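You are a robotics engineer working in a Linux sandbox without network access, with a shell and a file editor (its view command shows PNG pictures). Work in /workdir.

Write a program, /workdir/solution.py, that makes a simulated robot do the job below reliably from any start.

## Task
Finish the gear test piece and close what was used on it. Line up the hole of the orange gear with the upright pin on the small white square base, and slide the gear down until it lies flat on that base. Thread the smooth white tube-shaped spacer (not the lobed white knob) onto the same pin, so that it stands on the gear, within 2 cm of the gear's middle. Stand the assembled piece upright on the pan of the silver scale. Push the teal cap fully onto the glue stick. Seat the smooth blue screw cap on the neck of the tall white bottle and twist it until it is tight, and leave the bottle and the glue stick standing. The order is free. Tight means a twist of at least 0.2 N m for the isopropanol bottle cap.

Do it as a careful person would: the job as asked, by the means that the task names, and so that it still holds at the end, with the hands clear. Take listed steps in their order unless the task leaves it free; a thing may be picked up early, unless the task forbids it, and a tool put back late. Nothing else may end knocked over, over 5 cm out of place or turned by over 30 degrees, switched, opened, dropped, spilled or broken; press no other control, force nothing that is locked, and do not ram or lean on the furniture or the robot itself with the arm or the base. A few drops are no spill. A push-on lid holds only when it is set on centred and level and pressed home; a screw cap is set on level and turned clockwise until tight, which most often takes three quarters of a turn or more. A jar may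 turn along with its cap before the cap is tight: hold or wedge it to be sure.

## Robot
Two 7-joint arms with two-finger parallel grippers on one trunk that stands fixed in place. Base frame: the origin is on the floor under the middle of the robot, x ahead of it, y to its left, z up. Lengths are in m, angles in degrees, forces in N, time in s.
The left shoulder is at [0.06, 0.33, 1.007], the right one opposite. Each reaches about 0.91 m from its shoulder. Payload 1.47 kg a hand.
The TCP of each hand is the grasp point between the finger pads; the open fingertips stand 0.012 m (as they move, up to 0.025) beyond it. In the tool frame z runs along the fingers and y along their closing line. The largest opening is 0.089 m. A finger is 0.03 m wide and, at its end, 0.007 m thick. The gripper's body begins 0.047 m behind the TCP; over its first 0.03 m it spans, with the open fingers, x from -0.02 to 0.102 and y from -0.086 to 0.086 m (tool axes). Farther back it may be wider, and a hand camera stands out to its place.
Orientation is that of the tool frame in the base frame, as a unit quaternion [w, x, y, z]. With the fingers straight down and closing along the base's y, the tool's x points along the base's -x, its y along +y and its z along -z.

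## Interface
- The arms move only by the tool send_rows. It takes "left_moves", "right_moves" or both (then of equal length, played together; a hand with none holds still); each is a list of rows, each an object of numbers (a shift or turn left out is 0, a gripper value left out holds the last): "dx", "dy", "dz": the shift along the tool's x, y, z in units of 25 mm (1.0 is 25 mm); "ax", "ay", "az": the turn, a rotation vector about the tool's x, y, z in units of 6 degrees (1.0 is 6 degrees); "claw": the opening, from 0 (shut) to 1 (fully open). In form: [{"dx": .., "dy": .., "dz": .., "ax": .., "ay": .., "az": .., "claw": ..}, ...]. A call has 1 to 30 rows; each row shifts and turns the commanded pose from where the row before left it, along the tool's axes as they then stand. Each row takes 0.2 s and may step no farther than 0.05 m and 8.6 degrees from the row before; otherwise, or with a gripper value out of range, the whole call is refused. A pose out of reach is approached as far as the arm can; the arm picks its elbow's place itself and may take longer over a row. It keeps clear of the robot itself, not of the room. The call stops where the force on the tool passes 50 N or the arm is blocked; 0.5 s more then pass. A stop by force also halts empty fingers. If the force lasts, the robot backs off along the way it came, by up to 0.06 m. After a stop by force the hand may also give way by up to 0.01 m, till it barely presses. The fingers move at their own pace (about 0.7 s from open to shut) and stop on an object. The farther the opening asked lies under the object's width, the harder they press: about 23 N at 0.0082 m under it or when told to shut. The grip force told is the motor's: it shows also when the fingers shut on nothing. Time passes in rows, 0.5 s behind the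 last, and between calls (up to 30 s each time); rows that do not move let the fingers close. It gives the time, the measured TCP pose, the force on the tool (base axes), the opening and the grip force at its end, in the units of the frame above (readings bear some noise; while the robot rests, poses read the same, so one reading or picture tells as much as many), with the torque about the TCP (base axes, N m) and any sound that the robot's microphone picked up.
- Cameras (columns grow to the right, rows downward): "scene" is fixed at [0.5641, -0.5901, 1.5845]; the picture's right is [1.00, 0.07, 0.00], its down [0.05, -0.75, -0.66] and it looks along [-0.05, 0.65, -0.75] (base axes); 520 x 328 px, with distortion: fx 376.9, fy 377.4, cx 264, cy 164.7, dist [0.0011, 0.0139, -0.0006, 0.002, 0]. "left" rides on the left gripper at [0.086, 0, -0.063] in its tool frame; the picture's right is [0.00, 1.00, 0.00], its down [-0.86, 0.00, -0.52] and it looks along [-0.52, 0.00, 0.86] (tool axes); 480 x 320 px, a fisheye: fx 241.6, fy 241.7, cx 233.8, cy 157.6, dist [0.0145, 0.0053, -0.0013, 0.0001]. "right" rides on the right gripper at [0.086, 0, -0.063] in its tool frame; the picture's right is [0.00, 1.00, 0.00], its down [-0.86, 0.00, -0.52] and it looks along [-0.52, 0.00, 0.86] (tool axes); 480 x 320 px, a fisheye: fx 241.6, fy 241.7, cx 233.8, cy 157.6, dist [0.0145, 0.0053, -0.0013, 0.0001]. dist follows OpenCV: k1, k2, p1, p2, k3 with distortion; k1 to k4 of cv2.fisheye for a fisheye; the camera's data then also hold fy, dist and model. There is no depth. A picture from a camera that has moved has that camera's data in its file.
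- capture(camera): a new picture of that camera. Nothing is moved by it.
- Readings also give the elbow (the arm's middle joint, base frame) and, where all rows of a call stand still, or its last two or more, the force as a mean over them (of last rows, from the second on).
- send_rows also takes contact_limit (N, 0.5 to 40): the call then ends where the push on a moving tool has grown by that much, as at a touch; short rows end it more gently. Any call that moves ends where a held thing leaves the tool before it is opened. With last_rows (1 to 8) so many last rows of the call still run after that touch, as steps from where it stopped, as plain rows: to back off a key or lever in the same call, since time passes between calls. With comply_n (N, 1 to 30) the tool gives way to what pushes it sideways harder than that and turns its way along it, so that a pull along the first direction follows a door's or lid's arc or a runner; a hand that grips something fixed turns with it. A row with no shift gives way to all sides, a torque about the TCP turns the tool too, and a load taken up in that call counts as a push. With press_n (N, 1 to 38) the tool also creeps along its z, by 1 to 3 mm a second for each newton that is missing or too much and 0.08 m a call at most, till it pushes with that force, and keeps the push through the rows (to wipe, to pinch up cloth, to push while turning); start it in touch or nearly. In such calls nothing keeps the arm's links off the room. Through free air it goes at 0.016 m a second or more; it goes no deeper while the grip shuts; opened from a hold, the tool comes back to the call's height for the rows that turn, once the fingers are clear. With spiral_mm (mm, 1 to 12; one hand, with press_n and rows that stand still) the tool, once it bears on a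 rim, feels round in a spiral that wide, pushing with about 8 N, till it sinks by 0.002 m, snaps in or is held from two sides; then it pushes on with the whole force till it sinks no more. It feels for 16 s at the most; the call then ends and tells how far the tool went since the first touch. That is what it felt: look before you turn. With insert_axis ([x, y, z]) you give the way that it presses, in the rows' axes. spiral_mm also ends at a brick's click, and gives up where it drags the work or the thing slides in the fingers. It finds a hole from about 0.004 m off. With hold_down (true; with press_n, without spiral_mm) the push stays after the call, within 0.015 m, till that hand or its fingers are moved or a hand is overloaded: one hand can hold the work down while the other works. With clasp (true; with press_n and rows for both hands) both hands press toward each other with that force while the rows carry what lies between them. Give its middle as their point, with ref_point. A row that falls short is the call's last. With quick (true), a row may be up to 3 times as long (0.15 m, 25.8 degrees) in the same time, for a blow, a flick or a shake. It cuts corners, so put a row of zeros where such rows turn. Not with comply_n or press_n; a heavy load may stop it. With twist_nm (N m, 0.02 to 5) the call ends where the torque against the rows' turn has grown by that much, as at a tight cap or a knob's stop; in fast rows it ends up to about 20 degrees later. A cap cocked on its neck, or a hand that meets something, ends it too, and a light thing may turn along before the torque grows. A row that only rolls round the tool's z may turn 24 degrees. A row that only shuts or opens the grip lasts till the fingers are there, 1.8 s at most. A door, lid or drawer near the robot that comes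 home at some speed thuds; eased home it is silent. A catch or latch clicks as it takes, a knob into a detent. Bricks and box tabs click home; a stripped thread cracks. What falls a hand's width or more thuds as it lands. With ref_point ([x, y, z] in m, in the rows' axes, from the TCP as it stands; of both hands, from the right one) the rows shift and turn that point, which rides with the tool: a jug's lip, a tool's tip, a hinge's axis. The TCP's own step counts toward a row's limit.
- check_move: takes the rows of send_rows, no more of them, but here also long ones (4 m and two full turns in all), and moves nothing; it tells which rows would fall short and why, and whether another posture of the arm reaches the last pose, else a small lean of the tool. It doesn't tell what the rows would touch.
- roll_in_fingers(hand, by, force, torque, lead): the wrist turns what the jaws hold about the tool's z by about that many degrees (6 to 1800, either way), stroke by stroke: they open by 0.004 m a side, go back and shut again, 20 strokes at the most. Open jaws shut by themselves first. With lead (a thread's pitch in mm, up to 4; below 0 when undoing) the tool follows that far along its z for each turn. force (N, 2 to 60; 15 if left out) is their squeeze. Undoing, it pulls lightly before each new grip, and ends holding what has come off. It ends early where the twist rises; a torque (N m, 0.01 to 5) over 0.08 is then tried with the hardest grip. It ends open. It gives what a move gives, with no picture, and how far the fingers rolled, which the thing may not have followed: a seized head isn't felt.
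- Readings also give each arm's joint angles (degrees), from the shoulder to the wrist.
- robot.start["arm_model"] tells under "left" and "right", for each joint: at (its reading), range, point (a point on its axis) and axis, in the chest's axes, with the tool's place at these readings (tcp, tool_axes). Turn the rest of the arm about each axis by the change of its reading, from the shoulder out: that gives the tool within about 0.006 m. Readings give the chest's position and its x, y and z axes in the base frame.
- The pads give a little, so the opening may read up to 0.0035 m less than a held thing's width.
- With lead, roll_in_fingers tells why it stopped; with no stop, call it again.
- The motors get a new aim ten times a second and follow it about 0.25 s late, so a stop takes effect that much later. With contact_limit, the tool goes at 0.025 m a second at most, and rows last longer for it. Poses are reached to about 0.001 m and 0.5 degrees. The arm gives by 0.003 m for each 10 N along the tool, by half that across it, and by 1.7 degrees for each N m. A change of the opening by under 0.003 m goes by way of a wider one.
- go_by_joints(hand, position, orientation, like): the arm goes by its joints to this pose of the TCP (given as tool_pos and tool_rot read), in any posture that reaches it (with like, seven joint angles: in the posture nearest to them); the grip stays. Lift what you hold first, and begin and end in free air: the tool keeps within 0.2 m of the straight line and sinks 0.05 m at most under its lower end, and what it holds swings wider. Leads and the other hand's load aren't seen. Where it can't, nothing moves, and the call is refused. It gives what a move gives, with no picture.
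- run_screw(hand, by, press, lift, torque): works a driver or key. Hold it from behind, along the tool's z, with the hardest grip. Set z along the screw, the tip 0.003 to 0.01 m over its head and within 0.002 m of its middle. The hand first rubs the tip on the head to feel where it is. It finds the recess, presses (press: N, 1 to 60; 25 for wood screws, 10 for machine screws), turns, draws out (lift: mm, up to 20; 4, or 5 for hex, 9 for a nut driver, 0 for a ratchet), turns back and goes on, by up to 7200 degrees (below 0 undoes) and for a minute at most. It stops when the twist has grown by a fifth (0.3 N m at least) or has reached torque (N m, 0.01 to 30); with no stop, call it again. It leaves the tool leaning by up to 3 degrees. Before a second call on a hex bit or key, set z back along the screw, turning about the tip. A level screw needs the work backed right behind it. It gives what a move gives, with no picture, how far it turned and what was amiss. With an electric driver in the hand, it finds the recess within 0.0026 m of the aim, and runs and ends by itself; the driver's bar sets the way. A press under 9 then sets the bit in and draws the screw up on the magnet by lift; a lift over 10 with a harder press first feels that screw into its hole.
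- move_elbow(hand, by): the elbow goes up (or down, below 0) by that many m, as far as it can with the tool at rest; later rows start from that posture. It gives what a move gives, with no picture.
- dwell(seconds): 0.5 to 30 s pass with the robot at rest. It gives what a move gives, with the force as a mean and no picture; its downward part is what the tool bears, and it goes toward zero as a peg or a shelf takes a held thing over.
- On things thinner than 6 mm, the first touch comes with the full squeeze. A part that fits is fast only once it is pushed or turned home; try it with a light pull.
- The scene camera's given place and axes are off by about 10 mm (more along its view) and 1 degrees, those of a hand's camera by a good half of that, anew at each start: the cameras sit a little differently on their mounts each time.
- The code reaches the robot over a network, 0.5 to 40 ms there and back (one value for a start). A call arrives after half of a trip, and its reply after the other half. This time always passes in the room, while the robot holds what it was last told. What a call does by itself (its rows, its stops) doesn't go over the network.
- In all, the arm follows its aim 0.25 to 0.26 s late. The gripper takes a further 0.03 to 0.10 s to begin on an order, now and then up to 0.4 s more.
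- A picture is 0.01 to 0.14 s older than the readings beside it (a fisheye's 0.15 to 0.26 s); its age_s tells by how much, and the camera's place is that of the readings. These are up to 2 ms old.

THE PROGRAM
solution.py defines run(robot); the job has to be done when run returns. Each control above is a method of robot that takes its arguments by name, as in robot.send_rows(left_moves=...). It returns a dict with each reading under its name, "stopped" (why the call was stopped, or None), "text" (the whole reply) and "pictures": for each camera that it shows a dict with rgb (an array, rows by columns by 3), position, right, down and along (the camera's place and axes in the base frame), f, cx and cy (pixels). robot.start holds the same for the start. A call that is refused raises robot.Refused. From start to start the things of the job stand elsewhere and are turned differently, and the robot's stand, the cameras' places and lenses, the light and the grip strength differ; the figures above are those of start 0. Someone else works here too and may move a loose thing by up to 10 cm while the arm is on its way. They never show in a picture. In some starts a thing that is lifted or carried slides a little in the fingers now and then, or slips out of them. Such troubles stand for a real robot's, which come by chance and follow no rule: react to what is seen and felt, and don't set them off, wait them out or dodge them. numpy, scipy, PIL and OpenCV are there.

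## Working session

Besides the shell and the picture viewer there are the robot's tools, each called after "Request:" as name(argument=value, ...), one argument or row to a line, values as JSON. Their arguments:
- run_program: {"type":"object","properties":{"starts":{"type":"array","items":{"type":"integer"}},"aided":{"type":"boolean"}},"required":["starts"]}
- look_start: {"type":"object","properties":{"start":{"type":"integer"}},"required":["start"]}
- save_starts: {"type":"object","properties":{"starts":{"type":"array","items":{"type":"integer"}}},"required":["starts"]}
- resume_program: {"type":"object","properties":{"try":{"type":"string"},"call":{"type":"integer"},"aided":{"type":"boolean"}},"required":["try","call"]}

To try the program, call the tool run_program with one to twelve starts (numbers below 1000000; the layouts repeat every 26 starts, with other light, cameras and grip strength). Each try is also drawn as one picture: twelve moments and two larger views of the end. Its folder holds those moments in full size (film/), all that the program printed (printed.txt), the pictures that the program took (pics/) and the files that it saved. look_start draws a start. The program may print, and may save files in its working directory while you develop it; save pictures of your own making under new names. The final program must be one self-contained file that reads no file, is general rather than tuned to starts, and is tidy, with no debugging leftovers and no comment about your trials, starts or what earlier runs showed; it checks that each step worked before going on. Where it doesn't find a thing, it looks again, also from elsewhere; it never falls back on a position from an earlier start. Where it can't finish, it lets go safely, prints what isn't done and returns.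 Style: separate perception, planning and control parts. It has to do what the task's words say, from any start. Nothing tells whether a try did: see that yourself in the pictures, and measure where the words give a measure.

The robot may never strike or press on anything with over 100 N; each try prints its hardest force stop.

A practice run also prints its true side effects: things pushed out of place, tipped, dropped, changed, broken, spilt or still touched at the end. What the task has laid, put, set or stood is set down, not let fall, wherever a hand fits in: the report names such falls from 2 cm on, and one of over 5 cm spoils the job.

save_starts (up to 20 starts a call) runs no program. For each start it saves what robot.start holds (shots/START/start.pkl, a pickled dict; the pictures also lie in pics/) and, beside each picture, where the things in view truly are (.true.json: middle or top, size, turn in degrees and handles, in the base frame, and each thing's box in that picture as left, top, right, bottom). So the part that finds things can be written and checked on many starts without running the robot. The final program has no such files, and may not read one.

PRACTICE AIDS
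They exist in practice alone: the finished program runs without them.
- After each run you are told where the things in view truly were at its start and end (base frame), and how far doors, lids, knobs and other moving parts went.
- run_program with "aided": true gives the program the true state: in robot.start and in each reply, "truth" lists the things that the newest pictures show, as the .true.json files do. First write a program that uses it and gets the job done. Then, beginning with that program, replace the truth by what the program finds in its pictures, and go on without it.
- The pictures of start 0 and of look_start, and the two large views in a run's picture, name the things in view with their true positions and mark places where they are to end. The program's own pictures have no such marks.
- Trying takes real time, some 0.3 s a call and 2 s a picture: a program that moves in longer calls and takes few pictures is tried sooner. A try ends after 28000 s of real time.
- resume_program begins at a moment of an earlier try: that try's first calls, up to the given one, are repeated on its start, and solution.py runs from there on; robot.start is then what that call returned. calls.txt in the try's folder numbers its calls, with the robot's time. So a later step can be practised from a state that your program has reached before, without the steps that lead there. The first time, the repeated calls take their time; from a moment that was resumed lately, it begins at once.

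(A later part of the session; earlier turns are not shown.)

```bash
cd /workdir; ls; ls src dev runs; wc -l src/*.py; cat src/p0_head.py src/p1_see.py
```

```text
dev
pics
runs
shots
solution.py
src
start0
view
dev:
base.py
cal.py
cal2.py
cams.py
col.py
crops.py
e1.py
e2.py
e3.py
e4.py
e5.py
e6.py
mont.py
mount.py
mp.py
off.py
ov.py
pics.py
t1.py
tab.py

runs:
004_start0
005_start0
006_start0
007_start0
008_start0
009_start0
009_start5
009_start7
009_start8
010_start5
010_start7
011_start0
011_start5
012_start0
012_start5
013_start1
013_start2
013_start21
013_start24
013_start3
013_start4
013_start6
013_start7
013_start8
013_start9

src:
dev_wrap.py
p0_head.py
p1_see.py
p1_stub.py
p2_plan.py
p3_ctrl.py
p4_job.py
   38 src/dev_wrap.py
  114 src/p0_head.py
  449 src/p1_see.py
   29 src/p1_stub.py
  266 src/p2_plan.py
  127 src/p3_ctrl.py
  327 src/p4_job.py
 1350 total
"""Finish the gear test piece, stand it on the scale, cap the glue stick and the bottle.

Perception finds the things in the hand cameras' pictures, planning chooses hands, grasps
and routes, control moves the arms, and the job strings the checked steps together.
Lengths are in m, angles in degrees, forces in N.
"""
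from dataclasses import dataclass, replace
from functools import cached_property, lru_cache
from itertools import combinations, product

import cv2
import numpy as np
from scipy import ndimage
from scipy.optimize import least_squares
from scipy.spatial.transform import Rotation

# --------------------------------------------------------------------------------------
# Common ground: the things of the job and a little geometry
# --------------------------------------------------------------------------------------

HANDS = ("left", "right")
UP = np.array([0.0, 0.0, 1.0])
NOMINAL_BENCH_HEIGHT = 0.76
FULL_OPENING = 0.089


@dataclass(frozen=True)
class Shape:
    """A thing's size, and how wide it is and how far above its foot the fingers take it."""
    radius: float
    height: float
    grip_width: float = 0.0
    grip_above: float = 0.0


SHAPES = {
    "gear": Shape(0.0265, 0.016, 0.053, 0.003),
    "spacer": Shape(0.015, 0.025, 0.030, 0.006),
    "axle": Shape(0.042, 0.045, 0.060, 0.0012),
    "glue cap": Shape(0.0125, 0.028, 0.025, 0.008),
    "glue stick": Shape(0.0125, 0.087, 0.025, 0.040),
    "bottle cap": Shape(0.017, 0.016, 0.034, 0.003),
    "bottle": Shape(0.035, 0.183, 0.029, 0.168),
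    "scale": Shape(0.139, 0.018),
}
BASE_SIDE, BASE_HEIGHT = 0.060, 0.007
SCALE_SIDES = (0.22, 0.17)

# Each part's carrier, and the height of the part's foot over the carrier's when it is home.
SEATS = {
    "gear": ("axle", BASE_HEIGHT),
    "spacer": ("axle", BASE_HEIGHT + SHAPES["gear"].height),
    "glue cap": ("glue stick", 0.068),
    "bottle cap": ("bottle", 0.172),
}


class Trouble(Exception):
    """A step did not go as planned and may be tried again."""


@dataclass(frozen=True)
class Place:
    """Where a thing stands: the middle of its foot, and its turn about the vertical."""
    foot: np.ndarray
    yaw: float = 0.0


@dataclass(frozen=True)
class Pose:
    """A tool pose with level jaws: fingers down, turned by yaw, tilted towards the camera."""
    point: np.ndarray
    yaw: float
    tilt: float = 0.0

    @cached_property
    def axes(self):
        return Rotation.from_euler("ZY", [self.yaw, 180.0 + self.tilt], degrees=True).as_matrix()

    def shifted(self, shift):
        return replace(self, point=self.point + shift)

    def at_height(self, height):
        return self.shifted(UP * (height - self.point[2]))

    def towards(self, other, share):
        return Pose(self.point + share * (other.point - self.point),
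                    self.yaw + share * (other.yaw - self.yaw),
                    self.tilt + share * (other.tilt - self.tilt))


def unit(vectors):
    return vectors / np.maximum(np.linalg.norm(vectors, axis=-1, keepdims=True), 1e-12)


def heading(angle):
    """The level unit vectors at these angles from the base's x."""
    angle = np.radians(angle)
    return np.stack([np.cos(angle), np.sin(angle), np.zeros_like(angle)], -1)


def level_distance(a, b):
    return np.linalg.norm((a - b)[..., :2], axis=-1)


def other_hand(hand):
    return HANDS[1 - HANDS.index(hand)]


def fingertip_length(opening):
    """How far the fingertips stand beyond the TCP; they swing forward as they shut."""
    return np.sqrt(0.055 ** 2 - (opening / 2 - 0.009) ** 2) - 0.0298


# --------------------------------------------------------------------------------------
# Perception: camera calibration, a search by colour, and outlines fitted to edges
# --------------------------------------------------------------------------------------

CAMERA_IN_TOOL = np.array([0.0862, 0.0, -0.063])
CAMERA_AXES = Rotation.from_euler("YZ", [-31.14, 90.0], degrees=True).as_matrix()
WORK_AREA = ((0.2, 1.0), (-0.6, 0.75))
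MAP_CELL, TEXTURE_CELL = 0.0025, 0.00125


def camera_axes(picture):
    return Rotation.from_matrix(np.array([picture[key] for key in ("right", "down", "along")]).T
                                ).as_matrix()


def tool_frame_of(picture):
    """The TCP and the tool's axes that go with a hand camera's picture."""
    axes = camera_axes(picture) @ CAMERA_AXES.T
    return np.array(picture["position"]) - axes @ CAMERA_IN_TOOL, axes


def ramp(values, start, end):
    return np.clip((values - start) / (end - start), 0.0, 1.0)


def level_grid(cell, height, area=WORK_AREA):
    x, y = np.meshgrid(*(np.arange(low, high, cell) for low, high in area), indexing="ij")
    return np.stack([x, y, np.full_like(x, height)], -1).astype(np.float32)


def circle(radius, count=36):
    return radius * heading(np.arange(count) * 360.0 / count)


def read(image, pixels, interpolation=cv2.INTER_LINEAR):
    """An image's values at a table of pixel positions; zero outside the image."""
    return cv2.remap(image, pixels.astype(np.float32), None, interpolation)


class View:
    """A hand camera's picture with the camera's corrected pose."""

    def __init__(self, hand, picture, opening):
        self.hand, self.picture = hand, picture
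        self.tool_point, self.tool_axes = tool_frame_of(picture)
        self.given_point, self.given_axes = np.array(picture["position"]), camera_axes(picture)
        self.point, self.axes = self.given_point, self.given_axes
        self.colour = cv2.GaussianBlur(picture["rgb"].astype(np.float32), (0, 0), 0.6)
        self.wood = np.zeros(3)
        self.opening = opening

    def correct(self, mount):
        """Apply the shift and turn by which the camera really sits on its mount."""
        self.point = self.given_point + self.given_axes @ mount[:3]
        self.axes = self.given_axes @ Rotation.from_rotvec(mount[3:]).as_matrix()

    def project(self, points):
        local = (points - self.point) @ self.axes
        aside = np.hypot(local[..., 0], local[..., 1])
        angle = np.minimum(np.arctan2(aside, local[..., 2]), 1.6)
        lens = self.picture
        stretch = angle * np.polyval([*lens["dist"][3::-1], 1.0], angle ** 2) / (aside + 1e-9)
        return local[..., :2] * stretch[..., None] * [lens["f"], lens["fy"]] + [lens["cx"], lens["cy"]]

    def without(self, mask, solids):
        """The mask with the pictures of these convex solids cut out."""
        mask = mask.copy()
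        for corners in solids:
            hull = cv2.convexHull(np.round(self.project(corners)).astype(np.int32))
            cv2.fillConvexPoly(mask, hull, 0)
            cv2.polylines(mask, [hull], True, 0, 4)
        return mask

    @cached_property
    def open_pixels(self):
        """1 where the picture shows the room, 0 at its border and on the hand itself."""
        rows, columns = np.indices(self.colour.shape[:2])
        lens, jaw = self.picture, self.opening / 2
        mask = np.hypot(columns - lens["cx"], rows - lens["cy"]) < 255
        mask &= (rows > 3) & (rows < 0.92 * len(rows)) & (columns > 3) & (columns < columns.max() - 3)
        boxes = [((-0.016, 0.016), (jaw, jaw + 0.013), (-0.03, fingertip_length(self.opening))),
                 ((-0.018, 0.018), (jaw, jaw + 0.045), (-0.06, -0.035))]
        solids = [self.tool_point + np.array(list(product(*box))) * [1, side, 1] @ self.tool_axes.T
                  for box in boxes for side in (1, -1)]
        return self.without(mask.astype(np.uint8), solids)

    @cached_property
    def tones(self):
        """Blueness, greenness and brightness, on a log scale that takes out the shading."""
        red, green, blue = np.moveaxis(np.log(self.colour + 4.0), -1, 0)
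        return np.stack([blue - red, green - (red + blue) / 2, (red + green + blue) / 3], -1)

    @cached_property
    def classes(self):
        """How well each pixel fits each colour, judged against the bench's wood."""
        blue, green, bright = np.moveaxis(self.tones - self.wood, -1, 0)
        grey = ramp(blue, 0.35, 0.6) * ramp(blue, 1.2, 1.0) * ramp(np.abs(green), 0.2, 0.1)
        classes = {
            "wood": ramp(blue, -0.4, -0.28) * ramp(blue, 0.5, 0.35) * ramp(np.abs(green), 0.14, 0.08),
            "orange": ramp(blue, -0.1, -0.35) * ramp(bright, -0.5, -0.2),
            "grey": grey * ramp(bright, -0.9, -0.5),
            "white": grey * ramp(bright, -0.1, 0.3),
            "blue": ramp(blue, 1.0, 1.4) * ramp(green, 0.2, 0.1),
            "teal": ramp(blue, 0.7, 1.1) * ramp(green, 0.14, 0.25)}
        return {name: image.astype(np.float32) for name, image in classes.items()}

    def steepness(self, points):
        """The cosine of the angle from the vertical under which the points are seen."""
        return unit(self.point - points)[..., 2]


def bench_texture(view, grid):
    """The view laid flat on the bench and evened out, and where it can be trusted."""
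    pixels = view.project(grid)
    flat = read(np.ascontiguousarray(view.tones[..., 2]), pixels, cv2.INTER_CUBIC)
    fine = cv2.GaussianBlur(flat, (0, 0), 1.2) - cv2.GaussianBlur(flat, (0, 0), 6)
    fine /= np.sqrt(cv2.GaussianBlur(fine * fine, (0, 0), 10)) + 0.004
    usable = read(view.open_pixels, pixels, cv2.INTER_NEAREST) * (view.steepness(grid) > 0.62)
    return np.clip(128 + 45 * fine, 0, 255).astype(np.uint8), cv2.erode(usable, np.ones((25, 25)))


def matched_rays(views, height, levels):
    """Pairs of rays, in camera axes, that show the same patch in two views of one camera."""
    grid = level_grid(TEXTURE_CELL, height)
    textures = [bench_texture(view, grid) for view in views]
    corners = [cv2.goodFeaturesToTrack(image, 500, 0.03, 12, mask=usable, blockSize=15)
               for image, usable in textures]
    matches = []
    for a, b in combinations(range(len(views)), 2):
        if views[a].hand != views[b].hand or corners[a] is None:
            continue
        here = corners[a][read(textures[b][1], corners[a], cv2.INTER_NEAREST)[:, 0] > 0]
        if len(here) < 5:
            continue
        there, found, misfit = cv2.calcOpticalFlowPyrLK(
            textures[a][0], textures[b][0], here, None, winSize=(23, 23), maxLevel=levels)
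        good = (found[:, 0] > 0) & (misfit[:, 0] < 20)
        spots = [grid[0, 0] + TEXTURE_CELL * cells[good, 0, ::-1] @ np.eye(2, 3) for cells in (here, there)]
        matches.append([(view, unit(spot - view.point) @ view.axes)
                        for view, spot in zip((views[a], views[b]), spots)])
    return matches


def calibrate(views):
    """Find each camera's mount and the bench's height, so that all views agree on the bench.

    A patch above the bench is displaced only along its parallax, so the two directions are
    judged apart and such a patch still counts across it.
    """
    def apply(values):
        mounts = dict(zip(HANDS, values[1:].reshape(2, 6)))
        for view in views:
            view.correct(mounts[view.hand])
        return mounts

    def misfits(values, matches, tolerance):
        apply(values)
        gaps = []
        for pair in matches:
            slopes = [(rays := local @ view.axes.T) / rays[:, 2:] for view, local in pair]
            hits = [view.point + slope * (values[0] - view.point[2])
                    for (view, _), slope in zip(pair, slopes)]
            gap, parallax = hits[0] - hits[1], unit(slopes[0] - slopes[1])
            gaps += [np.sum(gap * parallax, -1), np.cross(gap, parallax)[:, 2]]
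        gaps = np.concatenate(gaps) / tolerance
        return np.concatenate([np.sign(gaps) * np.sqrt(np.log1p(gaps ** 2)),
                               values[1:] / np.tile(np.repeat([0.005, 0.01], 3), 2)])

    values = np.concatenate([[NOMINAL_BENCH_HEIGHT], np.zeros(12)])
    for levels, tolerances in ((2, (0.004, 0.001)), (1, (0.001, 0.0003))):
        matches = matched_rays(views, values[0], levels)
        for tolerance in tolerances:
            values = least_squares(misfits, values, args=(matches, tolerance), x_scale=0.001,
                                   max_nfev=15).x
        apply(values)
    return values[0], apply(values)


def colour_map(views, colour, grid):
    """How much each cell of a level grid looks like the colour, over all views that show it."""
    total, weight = 0.0, 1e-3
    for view in views:
        pixels = view.project(grid)
        shown = read(view.open_pixels, pixels, cv2.INTER_NEAREST) * view.steepness(grid) ** 4
        total, weight = total + shown * read(view.classes[colour], pixels), weight + shown
    return (total / weight).astype(np.float32)


class Bench:
    """The bench top: its height, its outline and where clutter lies on it."""

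    def __init__(self, height, views, places):
        self.height = height
        self.grid = level_grid(MAP_CELL, height)
        wood = (cv2.blur(colour_map(views, "wood", self.grid), (3, 3)) > 0.4).astype(np.uint8)
        patches, count = ndimage.label(cv2.morphologyEx(wood, cv2.MORPH_OPEN, np.ones((7, 7))))
        largest = patches == 1 + np.argmax(np.bincount(patches.ravel())[1:])
        top = cv2.fillConvexPoly(np.zeros_like(wood), cv2.convexHull(cv2.findNonZero(largest.astype(np.uint8))), 1)
        clutter = cv2.erode(top, np.ones((9, 9))) > wood
        for name, place in places.items():
            if name != "scale":
                margin = 0.006 + 0.3 * SHAPES[name].height
                clutter &= level_distance(self.grid, place.foot) > SHAPES[name].radius + margin
        clutter = cv2.morphologyEx(clutter.astype(np.uint8), cv2.MORPH_OPEN, np.ones((4, 4)))
        self.from_edge = ndimage.distance_transform_edt(top) * MAP_CELL
        self.from_clutter = ndimage.distance_transform_edt(clutter == 0) * MAP_CELL

    def cell(self, points):
        cells = np.round((points - self.grid[0, 0])[..., :2] / MAP_CELL).astype(int)
        return tuple(np.moveaxis(np.clip(cells, 0, np.array(self.from_edge.shape) - 1), -1, 0))

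    def clutter_distance(self, points):
        return self.from_clutter[self.cell(points)]

    def is_under(self, point):
        return self.from_edge[self.cell(point)] > 0.01

    def spots(self, margin):
        """Points of the top that lie at least this far from its edge."""
        return self.grid[::4, ::4][self.from_edge[::4, ::4] > margin].astype(float)


@dataclass(frozen=True)
class Edge:
    """A closed anticlockwise outline; the mix of red, green and blue is higher inside it."""
    points: np.ndarray
    mix: tuple
    near_side_only: bool = False


@dataclass(frozen=True)
class Look:
    """A thing's looks: rings (colour, height, inner radius, outer radius, weight) and edges."""
    rings: tuple
    edges: tuple
    period: float = 0.0


def rim(radius, height, mix, near_side_only=False, count=40):
    return Edge(circle(radius, count) + UP * height, mix, near_side_only)


def rounded_rectangle(sides, corner, height, mix):
    half = np.array([*sides, 0.0]) / 2
    turns = [[1, 1, 0], [-1, 1, 0], [-1, -1, 0], [1, -1, 0], [1, 1, 0]] * half
    lines = []
    for start, end in zip(turns, turns[1:]):
        cut = corner * unit(end - start)
        lines.append(np.linspace(start + cut, end - cut, 20))
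    return Edge(np.concatenate(lines) + UP * height, mix)


def teeth(root, tip, count, height, mix):
    angles = np.arange(8 * count) * 360.0 / (8 * count)
    radii = np.interp(np.cos(np.radians(count * angles)), (-0.7, 0.85), (root, tip))
    return Edge(radii[:, None] * heading(angles) + UP * height, mix)


LIGHT, DARK = (0.1, 0.3, 0.6), (-0.4, -0.3, -0.3)
ORANGE, BLUE, TEAL = (1.0, 0.0, -0.8), (-0.8, 0.0, 0.8), (-0.9, 0.9, 0.0)
LOOKS = {
    "gear": Look((("orange", 0.016, 0.007, 0.021, 1.0), ("orange", 0.016, 0.031, 0.038, -1.0)),
                 (teeth(0.0222, 0.0265, 20, 0.016, ORANGE), rim(0.005, 0.016, DARK)), 18.0),
    "spacer": Look((("white", 0.025, 0.007, 0.014, 1.0), ("white", 0.025, 0.019, 0.025, -0.7),
                    ("white", 0.025, 0.0, 0.003, -0.4)),
                   (rim(0.015, 0.025, LIGHT), rim(0.0056, 0.025, DARK))),
    "axle": Look((("white", 0.007, 0.0, 0.030, 1.0), ("white", 0.007, 0.044, 0.052, -1.0)),
                 (rounded_rectangle((BASE_SIDE, BASE_SIDE), 0.003, BASE_HEIGHT, LIGHT),), 90.0),
    "glue cap": Look((("teal", 0.028, 0.0, 0.011, 1.0), ("teal", 0.028, 0.018, 0.024, -1.0)),
                     (rim(0.0124, 0.028, TEAL), rim(0.0124, 0.0, TEAL, True))),
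    "glue stick": Look((("white", 0.087, 0.0, 0.008, 1.0), ("white", 0.087, 0.018, 0.026, -0.7)),
                       (rim(0.0085, 0.087, LIGHT), rim(0.0124, 0.0, DARK, True, 20))),
    "bottle cap": Look((("blue", 0.016, 0.0, 0.015, 1.0), ("blue", 0.016, 0.021, 0.028, -1.0)),
                       (rim(0.0168, 0.016, BLUE), rim(0.0168, 0.0, BLUE, True))),
    "bottle": Look((("grey", 0.145, 0.0, 0.030, 0.7), ("grey", 0.145, 0.045, 0.055, -0.4),
                    ("blue", 0.166, 0.014, 0.019, 1.5)),
                   (rim(0.0128, 0.183, DARK), rim(0.017, 0.165, BLUE, True, 60))),
    "scale": Look((("grey", 0.018, 0.0, 0.085, 1.0), ("wood", 0.018, 0.13, 0.15, 0.7)),
                  (rounded_rectangle(SCALE_SIDES, 0.025, 0.018, (-0.8, 0.0, 1.0)),), 180.0),
}


def colour_candidates(name, views, floor, area, count):
    """The best (score, foot) pairs for a thing that stands at this height within the area."""
    border = max(ring[3] for ring in LOOKS[name].rings)
    area = [(low - border, high + border) for low, high in area]
    maps, score = {}, 0.0
    for colour, height, inner, outer, weight in LOOKS[name].rings:
        if (colour, height) not in maps:
            maps[colour, height] = colour_map(views, colour, level_grid(MAP_CELL, floor + height, area))
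        reach = int(outer / MAP_CELL) + 1
        radii = MAP_CELL * np.hypot(*np.mgrid[-reach:reach + 1, -reach:reach + 1])
        kernel = ((radii >= inner) & (radii <= outer)).astype(np.float32)
        score = score + weight * cv2.filter2D(maps[colour, height], -1, kernel / kernel.sum())
    inside = (slice(int(border / MAP_CELL), -int(border / MAP_CELL)),) * 2
    score, feet = score[inside], level_grid(MAP_CELL, floor, area)[inside].astype(float)
    peaks = score == ndimage.maximum_filter(score, 9)
    return [(score[peaks][k], feet[peaks][k]) for k in np.argsort(-score[peaks])[:count]]


def yaw_turn(yaw):
    return Rotation.from_euler("z", yaw, degrees=True).as_matrix()


class OutlineFit:
    """Fits a thing's edges to views, first by a grid search and then to a fraction of a pixel."""

    def __init__(self, name, views, masks):
        edges, self.period = LOOKS[name].edges, LOOKS[name].period
        self.views, self.masks = views, masks
        self.points = np.concatenate([edge.points for edge in edges])
        self.tangents = np.concatenate([outline_tangents(edge.points) for edge in edges])
        self.mixes = np.concatenate([[edge.mix] * len(edge.points) for edge in edges])
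        self.near_only = np.concatenate([[edge.near_side_only] * len(edge.points) for edge in edges])

    def samples(self, view, mask, foot, yaw):
        """The edge points that the view shows: places, outward picture normals, colour mixes."""
        turn = yaw_turn(yaw)
        points, tangents = foot + self.points @ turn.T, self.tangents @ turn.T
        pixels = view.project(points)
        along = unit(view.project(points + 1e-4 * tangents) - pixels)
        facing = np.sum(np.cross(tangents, UP) * (view.point - points), -1) > 0.004
        shown = (read(mask, pixels[None], cv2.INTER_NEAREST)[0] > 0) & (facing | ~self.near_only)
        shown &= view.steepness(points) > 0.5
        return points[shown], along[shown, ::-1] * [-1, 1], self.mixes[shown]

    @staticmethod
    def contrast(view, pixels, normals, mixes, span):
        """The fall of the colour mix across the edge, as a share of the brightness there."""
        inner, outer = (read(view.colour, pixels + side * span * normals) for side in (-1, 1))
        fall = np.sum((inner - outer) * mixes, -1)
        return fall, 30.0 + np.mean(inner + outer, -1) / 2

    def coarse(self, foot, yaws, shifts):
        best = (-np.inf, foot, yaws[0])
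        for yaw in yaws:
            total, count = np.zeros(len(shifts)), 1
            for view, mask in zip(self.views, self.masks):
                points, normals, mixes = self.samples(view, mask, foot, yaw)
                if len(points):
                    fall, level = self.contrast(view, view.project(points + shifts[:, None]),
                                                normals, mixes, 1.3)
                    total, count = total + np.tanh(6 * fall / level).sum(1), count + len(points)
            if total.max() / count > best[0]:
                best = (total.max() / count, foot + shifts[total.argmax()], yaw)
        return best[1:]

    def edge_offsets(self, view, pixels, normals, mixes):
        """How far outward, in pixels, each point's edge lies, and how clear it is (0 to 1)."""
        steps = np.arange(-2.5, 2.51, 0.25)
        fall, level = self.contrast(view, pixels + steps[:, None, None] * normals, normals, mixes, 0.8)
        peak = fall.argmax(0)
        top = np.maximum(fall - 0.7 * fall.max(0), 0.0) * (np.abs(steps[:, None] - steps[peak]) < 1.3)
        clear = ramp(fall.max(0) / level.mean(0), 0.025, 0.09) * (peak > 0) * (peak < len(steps) - 1)
        return steps @ top / (top.sum(0) + 1e-9), clear

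    def fine(self, foot, yaw, free_height):
        """Returns the foot, the yaw and the share of the outline that was found."""
        stiffness = np.diag([1e-3, 1e-3, 1e-3 if free_height else 1e6, 1e-3 if self.period else 1e6, 4.0])
        swell, quality = 0.0, 0.0
        for tolerance in (1.5, 1.0, 0.7, 0.5, 0.5):
            rows, offsets, clears = [], [], []
            for view, mask in zip(self.views, self.masks):
                points, normals, mixes = self.samples(view, mask, foot, yaw)
                if not len(points):
                    continue
                pixels = view.project(points)
                nudges = [*(0.001 * np.eye(3)), np.radians(1.0) * np.cross(UP, points - foot)]
                slopes = [np.sum((view.project(points + nudge) - pixels) * normals, -1) for nudge in nudges]
                offset, clear = self.edge_offsets(view, pixels, normals, mixes)
                rows.append(np.column_stack([*slopes, np.full(len(points), float(not free_height))]))
                offsets.append(offset)
                clears.append(clear)
            if sum(map(len, rows)) < 0.3 * len(self.points):
                return foot, yaw, 0.0
            rows, offsets, clears = map(np.concatenate, (rows, offsets, clears))
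            weights = clears / (1 + ((offsets - swell) / tolerance) ** 2)
            step = np.linalg.solve((rows.T * weights) @ rows + stiffness, (rows.T * weights) @ offsets)
            foot, yaw, swell = foot + 0.001 * step[:3], yaw + step[3], step[4]
            quality = np.mean(clears * (np.abs(offsets - rows @ step) < 1.0))
        return foot, yaw, quality


def outline_tangents(points):
    """Unit tangents of a closed outline, each from the nearer neighbours only."""
    ahead = np.roll(points, -1, 0) - points
    links = unit(ahead) * (np.linalg.norm(ahead, axis=-1, keepdims=True)
                           < 1.3 * np.median(np.linalg.norm(ahead, axis=-1)) + 0.001)
    return unit(links + np.roll(links, 1, 0))


def shift_grid(reach, step, *directions):
    ticks = np.arange(-reach, reach + step / 2, step)
    return np.array(list(product(ticks, repeat=len(directions)))) @ np.array(directions)


def solid(name, foot):
    """Points whose hull is the thing, taken as an upright cylinder."""
    ring = foot + circle(SHAPES[name].radius, 16)
    return np.vstack([ring, ring + UP * SHAPES[name].height])


class Eyes:
    """Turns pictures into the places of things."""

    def __init__(self):
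        self.mounts = {hand: np.zeros(6) for hand in HANDS}
        self.woods = {hand: np.zeros(3) for hand in HANDS}
        self.height = NOMINAL_BENCH_HEIGHT

    def view(self, hand, picture, opening):
        view = View(hand, picture, opening)
        view.correct(self.mounts[hand])
        view.wood = self.woods[hand]
        return view

    def calibrate(self, views):
        """Learn the mounts, the bench's height and the wood's colour from views all over it."""
        self.height, self.mounts = calibrate(views)
        for hand in HANDS:
            own = [view for view in views if view.hand == hand]
            tones = np.concatenate([view.tones[view.open_pixels > 0] for view in own])
            self.woods[hand] = np.median(tones[(tones[:, 0] < -0.45) & (tones[:, 2] > 3.5)], axis=0)
            for view in own:
                view.wood = self.woods[hand]

    def measure(self, name, guess, views, reach, covers=(), any_yaw=False):
        """The place, within reach of the guess, that best fits the edges, and the fit's quality."""
        fit = OutlineFit(name, views, [view.without(view.open_pixels, covers) for view in views])
        yaws = [guess.yaw]
        if fit.period:
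            step = np.degrees(0.0016 / SHAPES[name].radius) + 0.5
            half = fit.period / 2 if any_yaw or fit.period < 30 else 2 * step
            yaws = guess.yaw + np.arange(-half, half, step)
        shifts = shift_grid(reach, max(0.001, reach / 10), *np.eye(3)[:2])
        foot, yaw, quality = fit.fine(*fit.coarse(guess.foot, yaws, shifts), free_height=False)
        return Place(foot, yaw), quality

    def candidates(self, name, views, floor, area=WORK_AREA, count=5):
        """(rating, place) for the likeliest places of the thing, the best first."""
        rated = []
        for score, foot in colour_candidates(name, views, floor, area, count):
            if score > 0.15:
                reach = 0.015 if name == "scale" else 0.005
                place, quality = self.measure(name, Place(foot), views, reach, any_yaw=True)
                rated.append((min(score, 1.0), quality, place))
        return sorted(rated, key=lambda item: -item[0] * item[1])
```

```bash
cd /workdir; cat src/p2_plan.py
```

```text
# --------------------------------------------------------------------------------------
# Planning: reach, clearance, grasps, routes and free spots
# --------------------------------------------------------------------------------------

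SHOULDERS = {"left": np.array([0.06, 0.33, 1.007]), "right": np.array([0.06, -0.33, 1.007])}
ARM_LENGTH, WRIST_LENGTH, WRIST_OFFSET = 0.649, 0.247, 0.076
SPIN_RANGE = (35.0, 325.0)
FINGER_PLAY = 0.018
LOOK_BACK, LOOK_ABOVE = 0.04, 0.035
CLUTTER_HEIGHT = 0.038
SAFE_CLEARANCE, AMPLE_CLEARANCE = 0.006, 0.03
HOLD_HEIGHT, HOLD_TILT, HOLD_SHORT, HOLD_RUN_IN = 0.105, -65.0, 0.008, 0.07


def wide_opening(name):
    return min(SHAPES[name].grip_width + FINGER_PLAY, FULL_OPENING)


def box_points(*spans):
    ticks = [np.linspace(low, high, int(abs(high - low) / 0.02) + 2) for low, high in spans]
    return np.array(list(product(*ticks)))


@lru_cache
def hand_points(opening):
    """Points in the tool frame that fill the hand, its camera and the wrist."""
    jaw, tip, knuckle = opening / 2, fingertip_length(opening), 0.053 + 0.37 * opening
    finger = np.vstack([box_points((-0.016, 0.016), (jaw, jaw + 0.007), (tip - 0.012, tip)),
                        box_points((-0.016, 0.016), (jaw, jaw + 0.014), (-0.03, tip - 0.012)),
                        box_points((-0.018, 0.018), (jaw, knuckle), (-0.065, -0.038))])
    rings = [radius * heading(np.arange(0, 360, 15.0)) - UP * back
             for radius, back in ((0.052, 0.165), (0.06, 0.19), (0.11, 0.21))]
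    return np.vstack([finger, finger * [1, -1, 1], *rings,
                      box_points((-0.022, 0.028), (-0.053, 0.053), (-0.07, -0.047)),
                      box_points((-0.036, 0.036), (-0.05, 0.05), (-0.15, -0.09)),
                      box_points((-0.057, -0.04), (-0.017, 0.017), (-0.12, -0.075)),
                      box_points((0.045, 0.11), (-0.015, 0.015), (-0.11, -0.05))])


def azimuth(hand, point):
    away = point - SHOULDERS[hand]
    return np.degrees(np.arctan2(away[1], away[0]))


def spin(hand, pose):
    """The wrist's turn: 180 with the camera on the side away from the shoulder."""
    return (pose.yaw - azimuth(hand, pose.point)) % 360


def unwound(hand, pose):
    """The same pose with the yaw counted so that no turn crosses the wrist's stop."""
    return replace(pose, yaw=azimuth(hand, pose.point) + spin(hand, pose))


def spare_reach(hand, pose):
    """How much farther the arm could stretch, or fold, at this pose."""
    along = pose.axes[:, 2]
    inward = SHOULDERS[hand] - (pose.point - WRIST_LENGTH * along)
    stretch = np.linalg.norm(inward - WRIST_OFFSET * unit(inward - (inward @ along) * along))
    return min(ARM_LENGTH - stretch, stretch - 0.13)


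def reaches(hand, pose, spare=0.008):
    return SPIN_RANGE[0] <= spin(hand, pose) <= SPIN_RANGE[1] and spare_reach(hand, pose) > spare


def parking_pose(hand):
    side = 1 if hand == "left" else -1
    return Pose(SHOULDERS[hand] + [0.25, side * 0.22, 0.10], 180.0)


def survey_poses(hand):
    """Views all over the hand's half of the bench, turned and tilted for the calibration."""
    side = 1 if hand == "left" else -1
    tour = ((0.44, 0.18, 1.07, 40, 0), (0.46, 0.36, 1.03, 90, 0), (0.50, 0.16, 1.03, 120, 10),
            (0.40, 0.20, 1.07, 170, 15), (0.52, 0.15, 1.05, 175, 30), (0.44, 0.38, 1.05, 200, 20),
            (0.45, 0.22, 1.03, 265, 0))
    return [Pose(np.array([x, side * y, z]), side * yaw, tilt) for x, y, z, yaw, tilt in tour]


def grasp_pose(name, foot, yaw, tilt=0.0):
    """The pose at which the shut fingers hold the thing, clear of what it stands on."""
    shape, lean = SHAPES[name], np.sin(np.radians(tilt))
    tip = foot + UP * (shape.grip_above + 0.016 * abs(lean)) - 0.02 * lean * heading(yaw)
    pose = Pose(tip, yaw, tilt)
    return pose.shifted(-fingertip_length(shape.grip_width) * pose.axes[:, 2])


def look_pose(pose, top, below):
    """A pose over and behind this one that clears a top by what hangs below the TCP."""
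    return pose.at_height(top + LOOK_ABOVE + below).shifted(LOOK_BACK * heading(pose.yaw))


@dataclass(frozen=True)
class Load:
    """What a hand holds, and where its foot is in the tool frame."""
    name: str
    foot: np.ndarray
    tilt: float
    turn: float

    def pose_for(self, foot, yaw):
        pose = Pose(foot, yaw, self.tilt)
        return pose.shifted(-pose.axes @ self.foot)

    @property
    def below(self):
        return self.pose_for(np.zeros(3), 0.0).point[2]

    @property
    def points(self):
        rim = SHAPES[self.name].radius * heading(np.arange(0, 360, 30.0))
        return self.foot + rim @ Pose(UP, 0.0, self.tilt).axes


def planned_load(name, place, grasp):
    return Load(name, (place.foot - grasp.point) @ grasp.axes, grasp.tilt, place.yaw - grasp.yaw)


class Planner:
    """Chooses poses and routes from what is known of the bench and the things on it."""

    def __init__(self, bench, places):
        self.bench = bench
        self.places = places

    def top(self, name):
        return self.places[name].foot[2] + SHAPES[name].height

    def room(self, points, ignore=()):
        """Each point's distance from the things and the clutter."""
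        height = points[..., 2] - self.bench.height
        room = np.maximum(self.bench.clutter_distance(points), height - CLUTTER_HEIGHT)
        room = np.maximum(room, SAFE_CLEARANCE)
        for name, place in self.places.items():
            if name in ignore:
                continue
            if name == "scale":
                local = (points - place.foot) @ heading(place.yaw + np.array([0.0, 90.0])).T
                aside = np.max(np.abs(local) - np.array(SCALE_SIDES) / 2, axis=-1)
            else:
                aside = level_distance(points, place.foot) - SHAPES[name].radius
            room = np.minimum(room, np.maximum(aside, points[..., 2] - self.top(name)))
        return room

    def clearance(self, poses, opening, load=None, ignore=()):
        points = hand_points(round(opening, 3))
        if load:
            points = np.vstack([points, load.points])
        cloud = np.concatenate([pose.point + points @ pose.axes.T for pose in poses])
        return min(self.room(cloud, ignore).min(), AMPLE_CLEARANCE)

    def best(self, hand, options, opening, load, ignore):
        """Of (work pose, look pose) pairs, the one in reach with the most room, or None."""
        rated = []
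        for work, look in options:
            above = work.at_height(look.point[2])
            if not all(reaches(hand, pose) for pose in (work, above, look)):
                continue
            poses = (work, work.towards(above, 0.5), above, look)
            room = self.clearance(poses, opening, load, ignore)
            if room >= SAFE_CLEARANCE:
                awkward = 4e-5 * abs(spin(hand, work) - 180) + 1e-3 * abs(work.tilt)
                rated.append((room - awkward, work, look))
        return max(rated, key=lambda option: option[0])[1:] if rated else None

    def group(self, name):
        """The thing and the parts that sit on it."""
        return [name] + [part for part, (carrier, _) in SEATS.items()
                         if carrier == name and part in self.places
                         and self.places[part].foot[2] > self.places[name].foot[2] + 0.004
                         and level_distance(self.places[part].foot, self.places[name].foot) < 0.01]

    def grasp(self, hand, name, tilts=(0.0,)):
        """The best (grasp pose, look pose) for picking the thing up, or None."""
        place, opening = self.places[name], wide_opening(name)
        yaws = place.yaw + np.arange(0, 360, 90.0 if name == "axle" else 10.0)
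        grasps = [grasp_pose(name, place.foot, yaw, tilt) for yaw in yaws for tilt in tilts]
        below = fingertip_length(opening)
        options = [(grasp, look_pose(grasp, self.top(name), below)) for grasp in grasps]
        return self.best(hand, options, opening, None, self.group(name))

    def delivery(self, hand, load, foot, top, ignore):
        """The best (pose, look pose) for bringing the load's foot to this point, or None."""
        poses = [load.pose_for(foot, yaw) for yaw in np.arange(0, 360, 10.0)]
        options = [(pose, look_pose(pose, top, load.below)) for pose in poses]
        return self.best(hand, options, wide_opening(load.name), None, ignore)

    def seating(self, hand, load):
        carrier, height = SEATS[load.name]
        seat = self.places[carrier].foot + UP * height
        return self.delivery(hand, load, seat, self.top(carrier), self.group(carrier) + [load.name])

    def weighing(self, hand, load):
        pan = self.places["scale"].foot + UP * SHAPES["scale"].height
        return self.delivery(hand, load, pan, pan[2], ["scale"] + self.group_or_none(load.name))

    def group_or_none(self, name):
        return self.group(name) if name in self.places else []

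    def one_handed(self, name, deliver, tilts=(0.0,), hands=HANDS):
        """A (hand, tilt) with which one hand can both pick the thing and deliver it."""
        place = self.places[name]
        nearest = sorted(hands, key=lambda hand: level_distance(place.foot, SHOULDERS[hand]))
        for tilt, hand in product(tilts, nearest):
            plan = self.grasp(hand, name, (tilt,))
            if plan and deliver(hand, planned_load(name, place, plan[0])):
                return hand, tilt
        return None

    def holds(self, hand):
        """Side grasps on the bottle's body as (pose, run-in pose), the roomiest first."""
        foot, rated = self.places["bottle"].foot, []
        for swing in (30, 45, 60, 75, 90, -30, -45, -60, -75, -90):
            yaw = azimuth(hand, foot) + swing
            hold = Pose(foot + UP * HOLD_HEIGHT - HOLD_SHORT * heading(yaw), yaw, HOLD_TILT)
            run_in = hold.shifted(-HOLD_RUN_IN * heading(yaw))
            room = self.clearance((hold, run_in), FULL_OPENING, ignore=self.group("bottle"))
            behind = hold.point - 0.3 * heading(yaw)
            crowding = max(0.0, 0.4 - level_distance(behind, SHOULDERS[other_hand(hand)]))
            if spare_reach(hand, hold) > 0.004 and room >= SAFE_CLEARANCE:
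                rated.append((room - 2e-4 * abs(abs(swing) - 45) - 0.2 * crowding, hold, run_in))
        return [option[1:] for option in sorted(rated, key=lambda option: -option[0])]

    def free_spot(self, name, hands):
        """The nearest roomy spot on the bench that these hands reach with ease, or None."""
        foot, shape, own = self.places[name].foot, SHAPES[name], self.group(name)
        spots = self.bench.spots(shape.radius + 0.03)
        spots = spots[self.room(spots, own) > shape.radius + 0.025]
        spots = spots[self.room(spots + UP * 0.07, own + ["scale"]) >= AMPLE_CLEARANCE]
        for tall, distance in (("bottle", 0.17), ("glue stick", 0.10)):
            if tall != name and tall in self.places:
                spots = spots[level_distance(spots, self.places[tall].foot) > distance]
        for spot in spots[np.argsort(level_distance(spots, foot))]:
            over = Pose(spot + UP * (shape.height + 0.05), 0.0)
            if all(spare_reach(hand, over) > 0.035 for hand in hands):
                return spot
        return None

    def route(self, hand, start, goal, opening, load, level):
        """Waypoints from start to goal: up, across as near the wanted level as is clear, down."""
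        start, goal = unwound(hand, start), unwound(hand, goal)
        aside = np.cross(UP, unit((goal.point - start.point) * [1, 1, 0]))
        options = product((0.0, 0.02, 0.04, 0.07, 0.10, 0.14, 0.18, 0.22, 0.26, -0.04, -0.08, -0.14),
                          (0.0, 0.06, -0.06, 0.12, -0.12, 0.2, -0.2))
        best = (-np.inf, [goal])
        for rise, detour in sorted(options, key=lambda option: 3 * abs(option[0]) + abs(option[1])):
            first = start.at_height(max(level + rise, start.point[2]))
            last = goal.at_height(max(level + rise, goal.point[2]))
            via = first.towards(last, 0.5).shifted(detour * aside)
            if min(spare_reach(hand, pose) for pose in (first, via, last)) < 0.002:
                continue
            if detour and not self.bench.is_under(via.point):
                continue
            count = int(max(np.linalg.norm(first.point - via.point) / 0.015,
                            abs(via.yaw - first.yaw) / 8)) + 2
            poses = [a.towards(b, share) for a, b in ((first, via), (via, last))
                     for share in np.linspace(0, 1, count)]
            room = self.clearance(poses, opening, load)
            if room > best[0]:
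                best = (room, [first, via, last, goal])
            if room >= 0.012:
                break
        return best[1]
```

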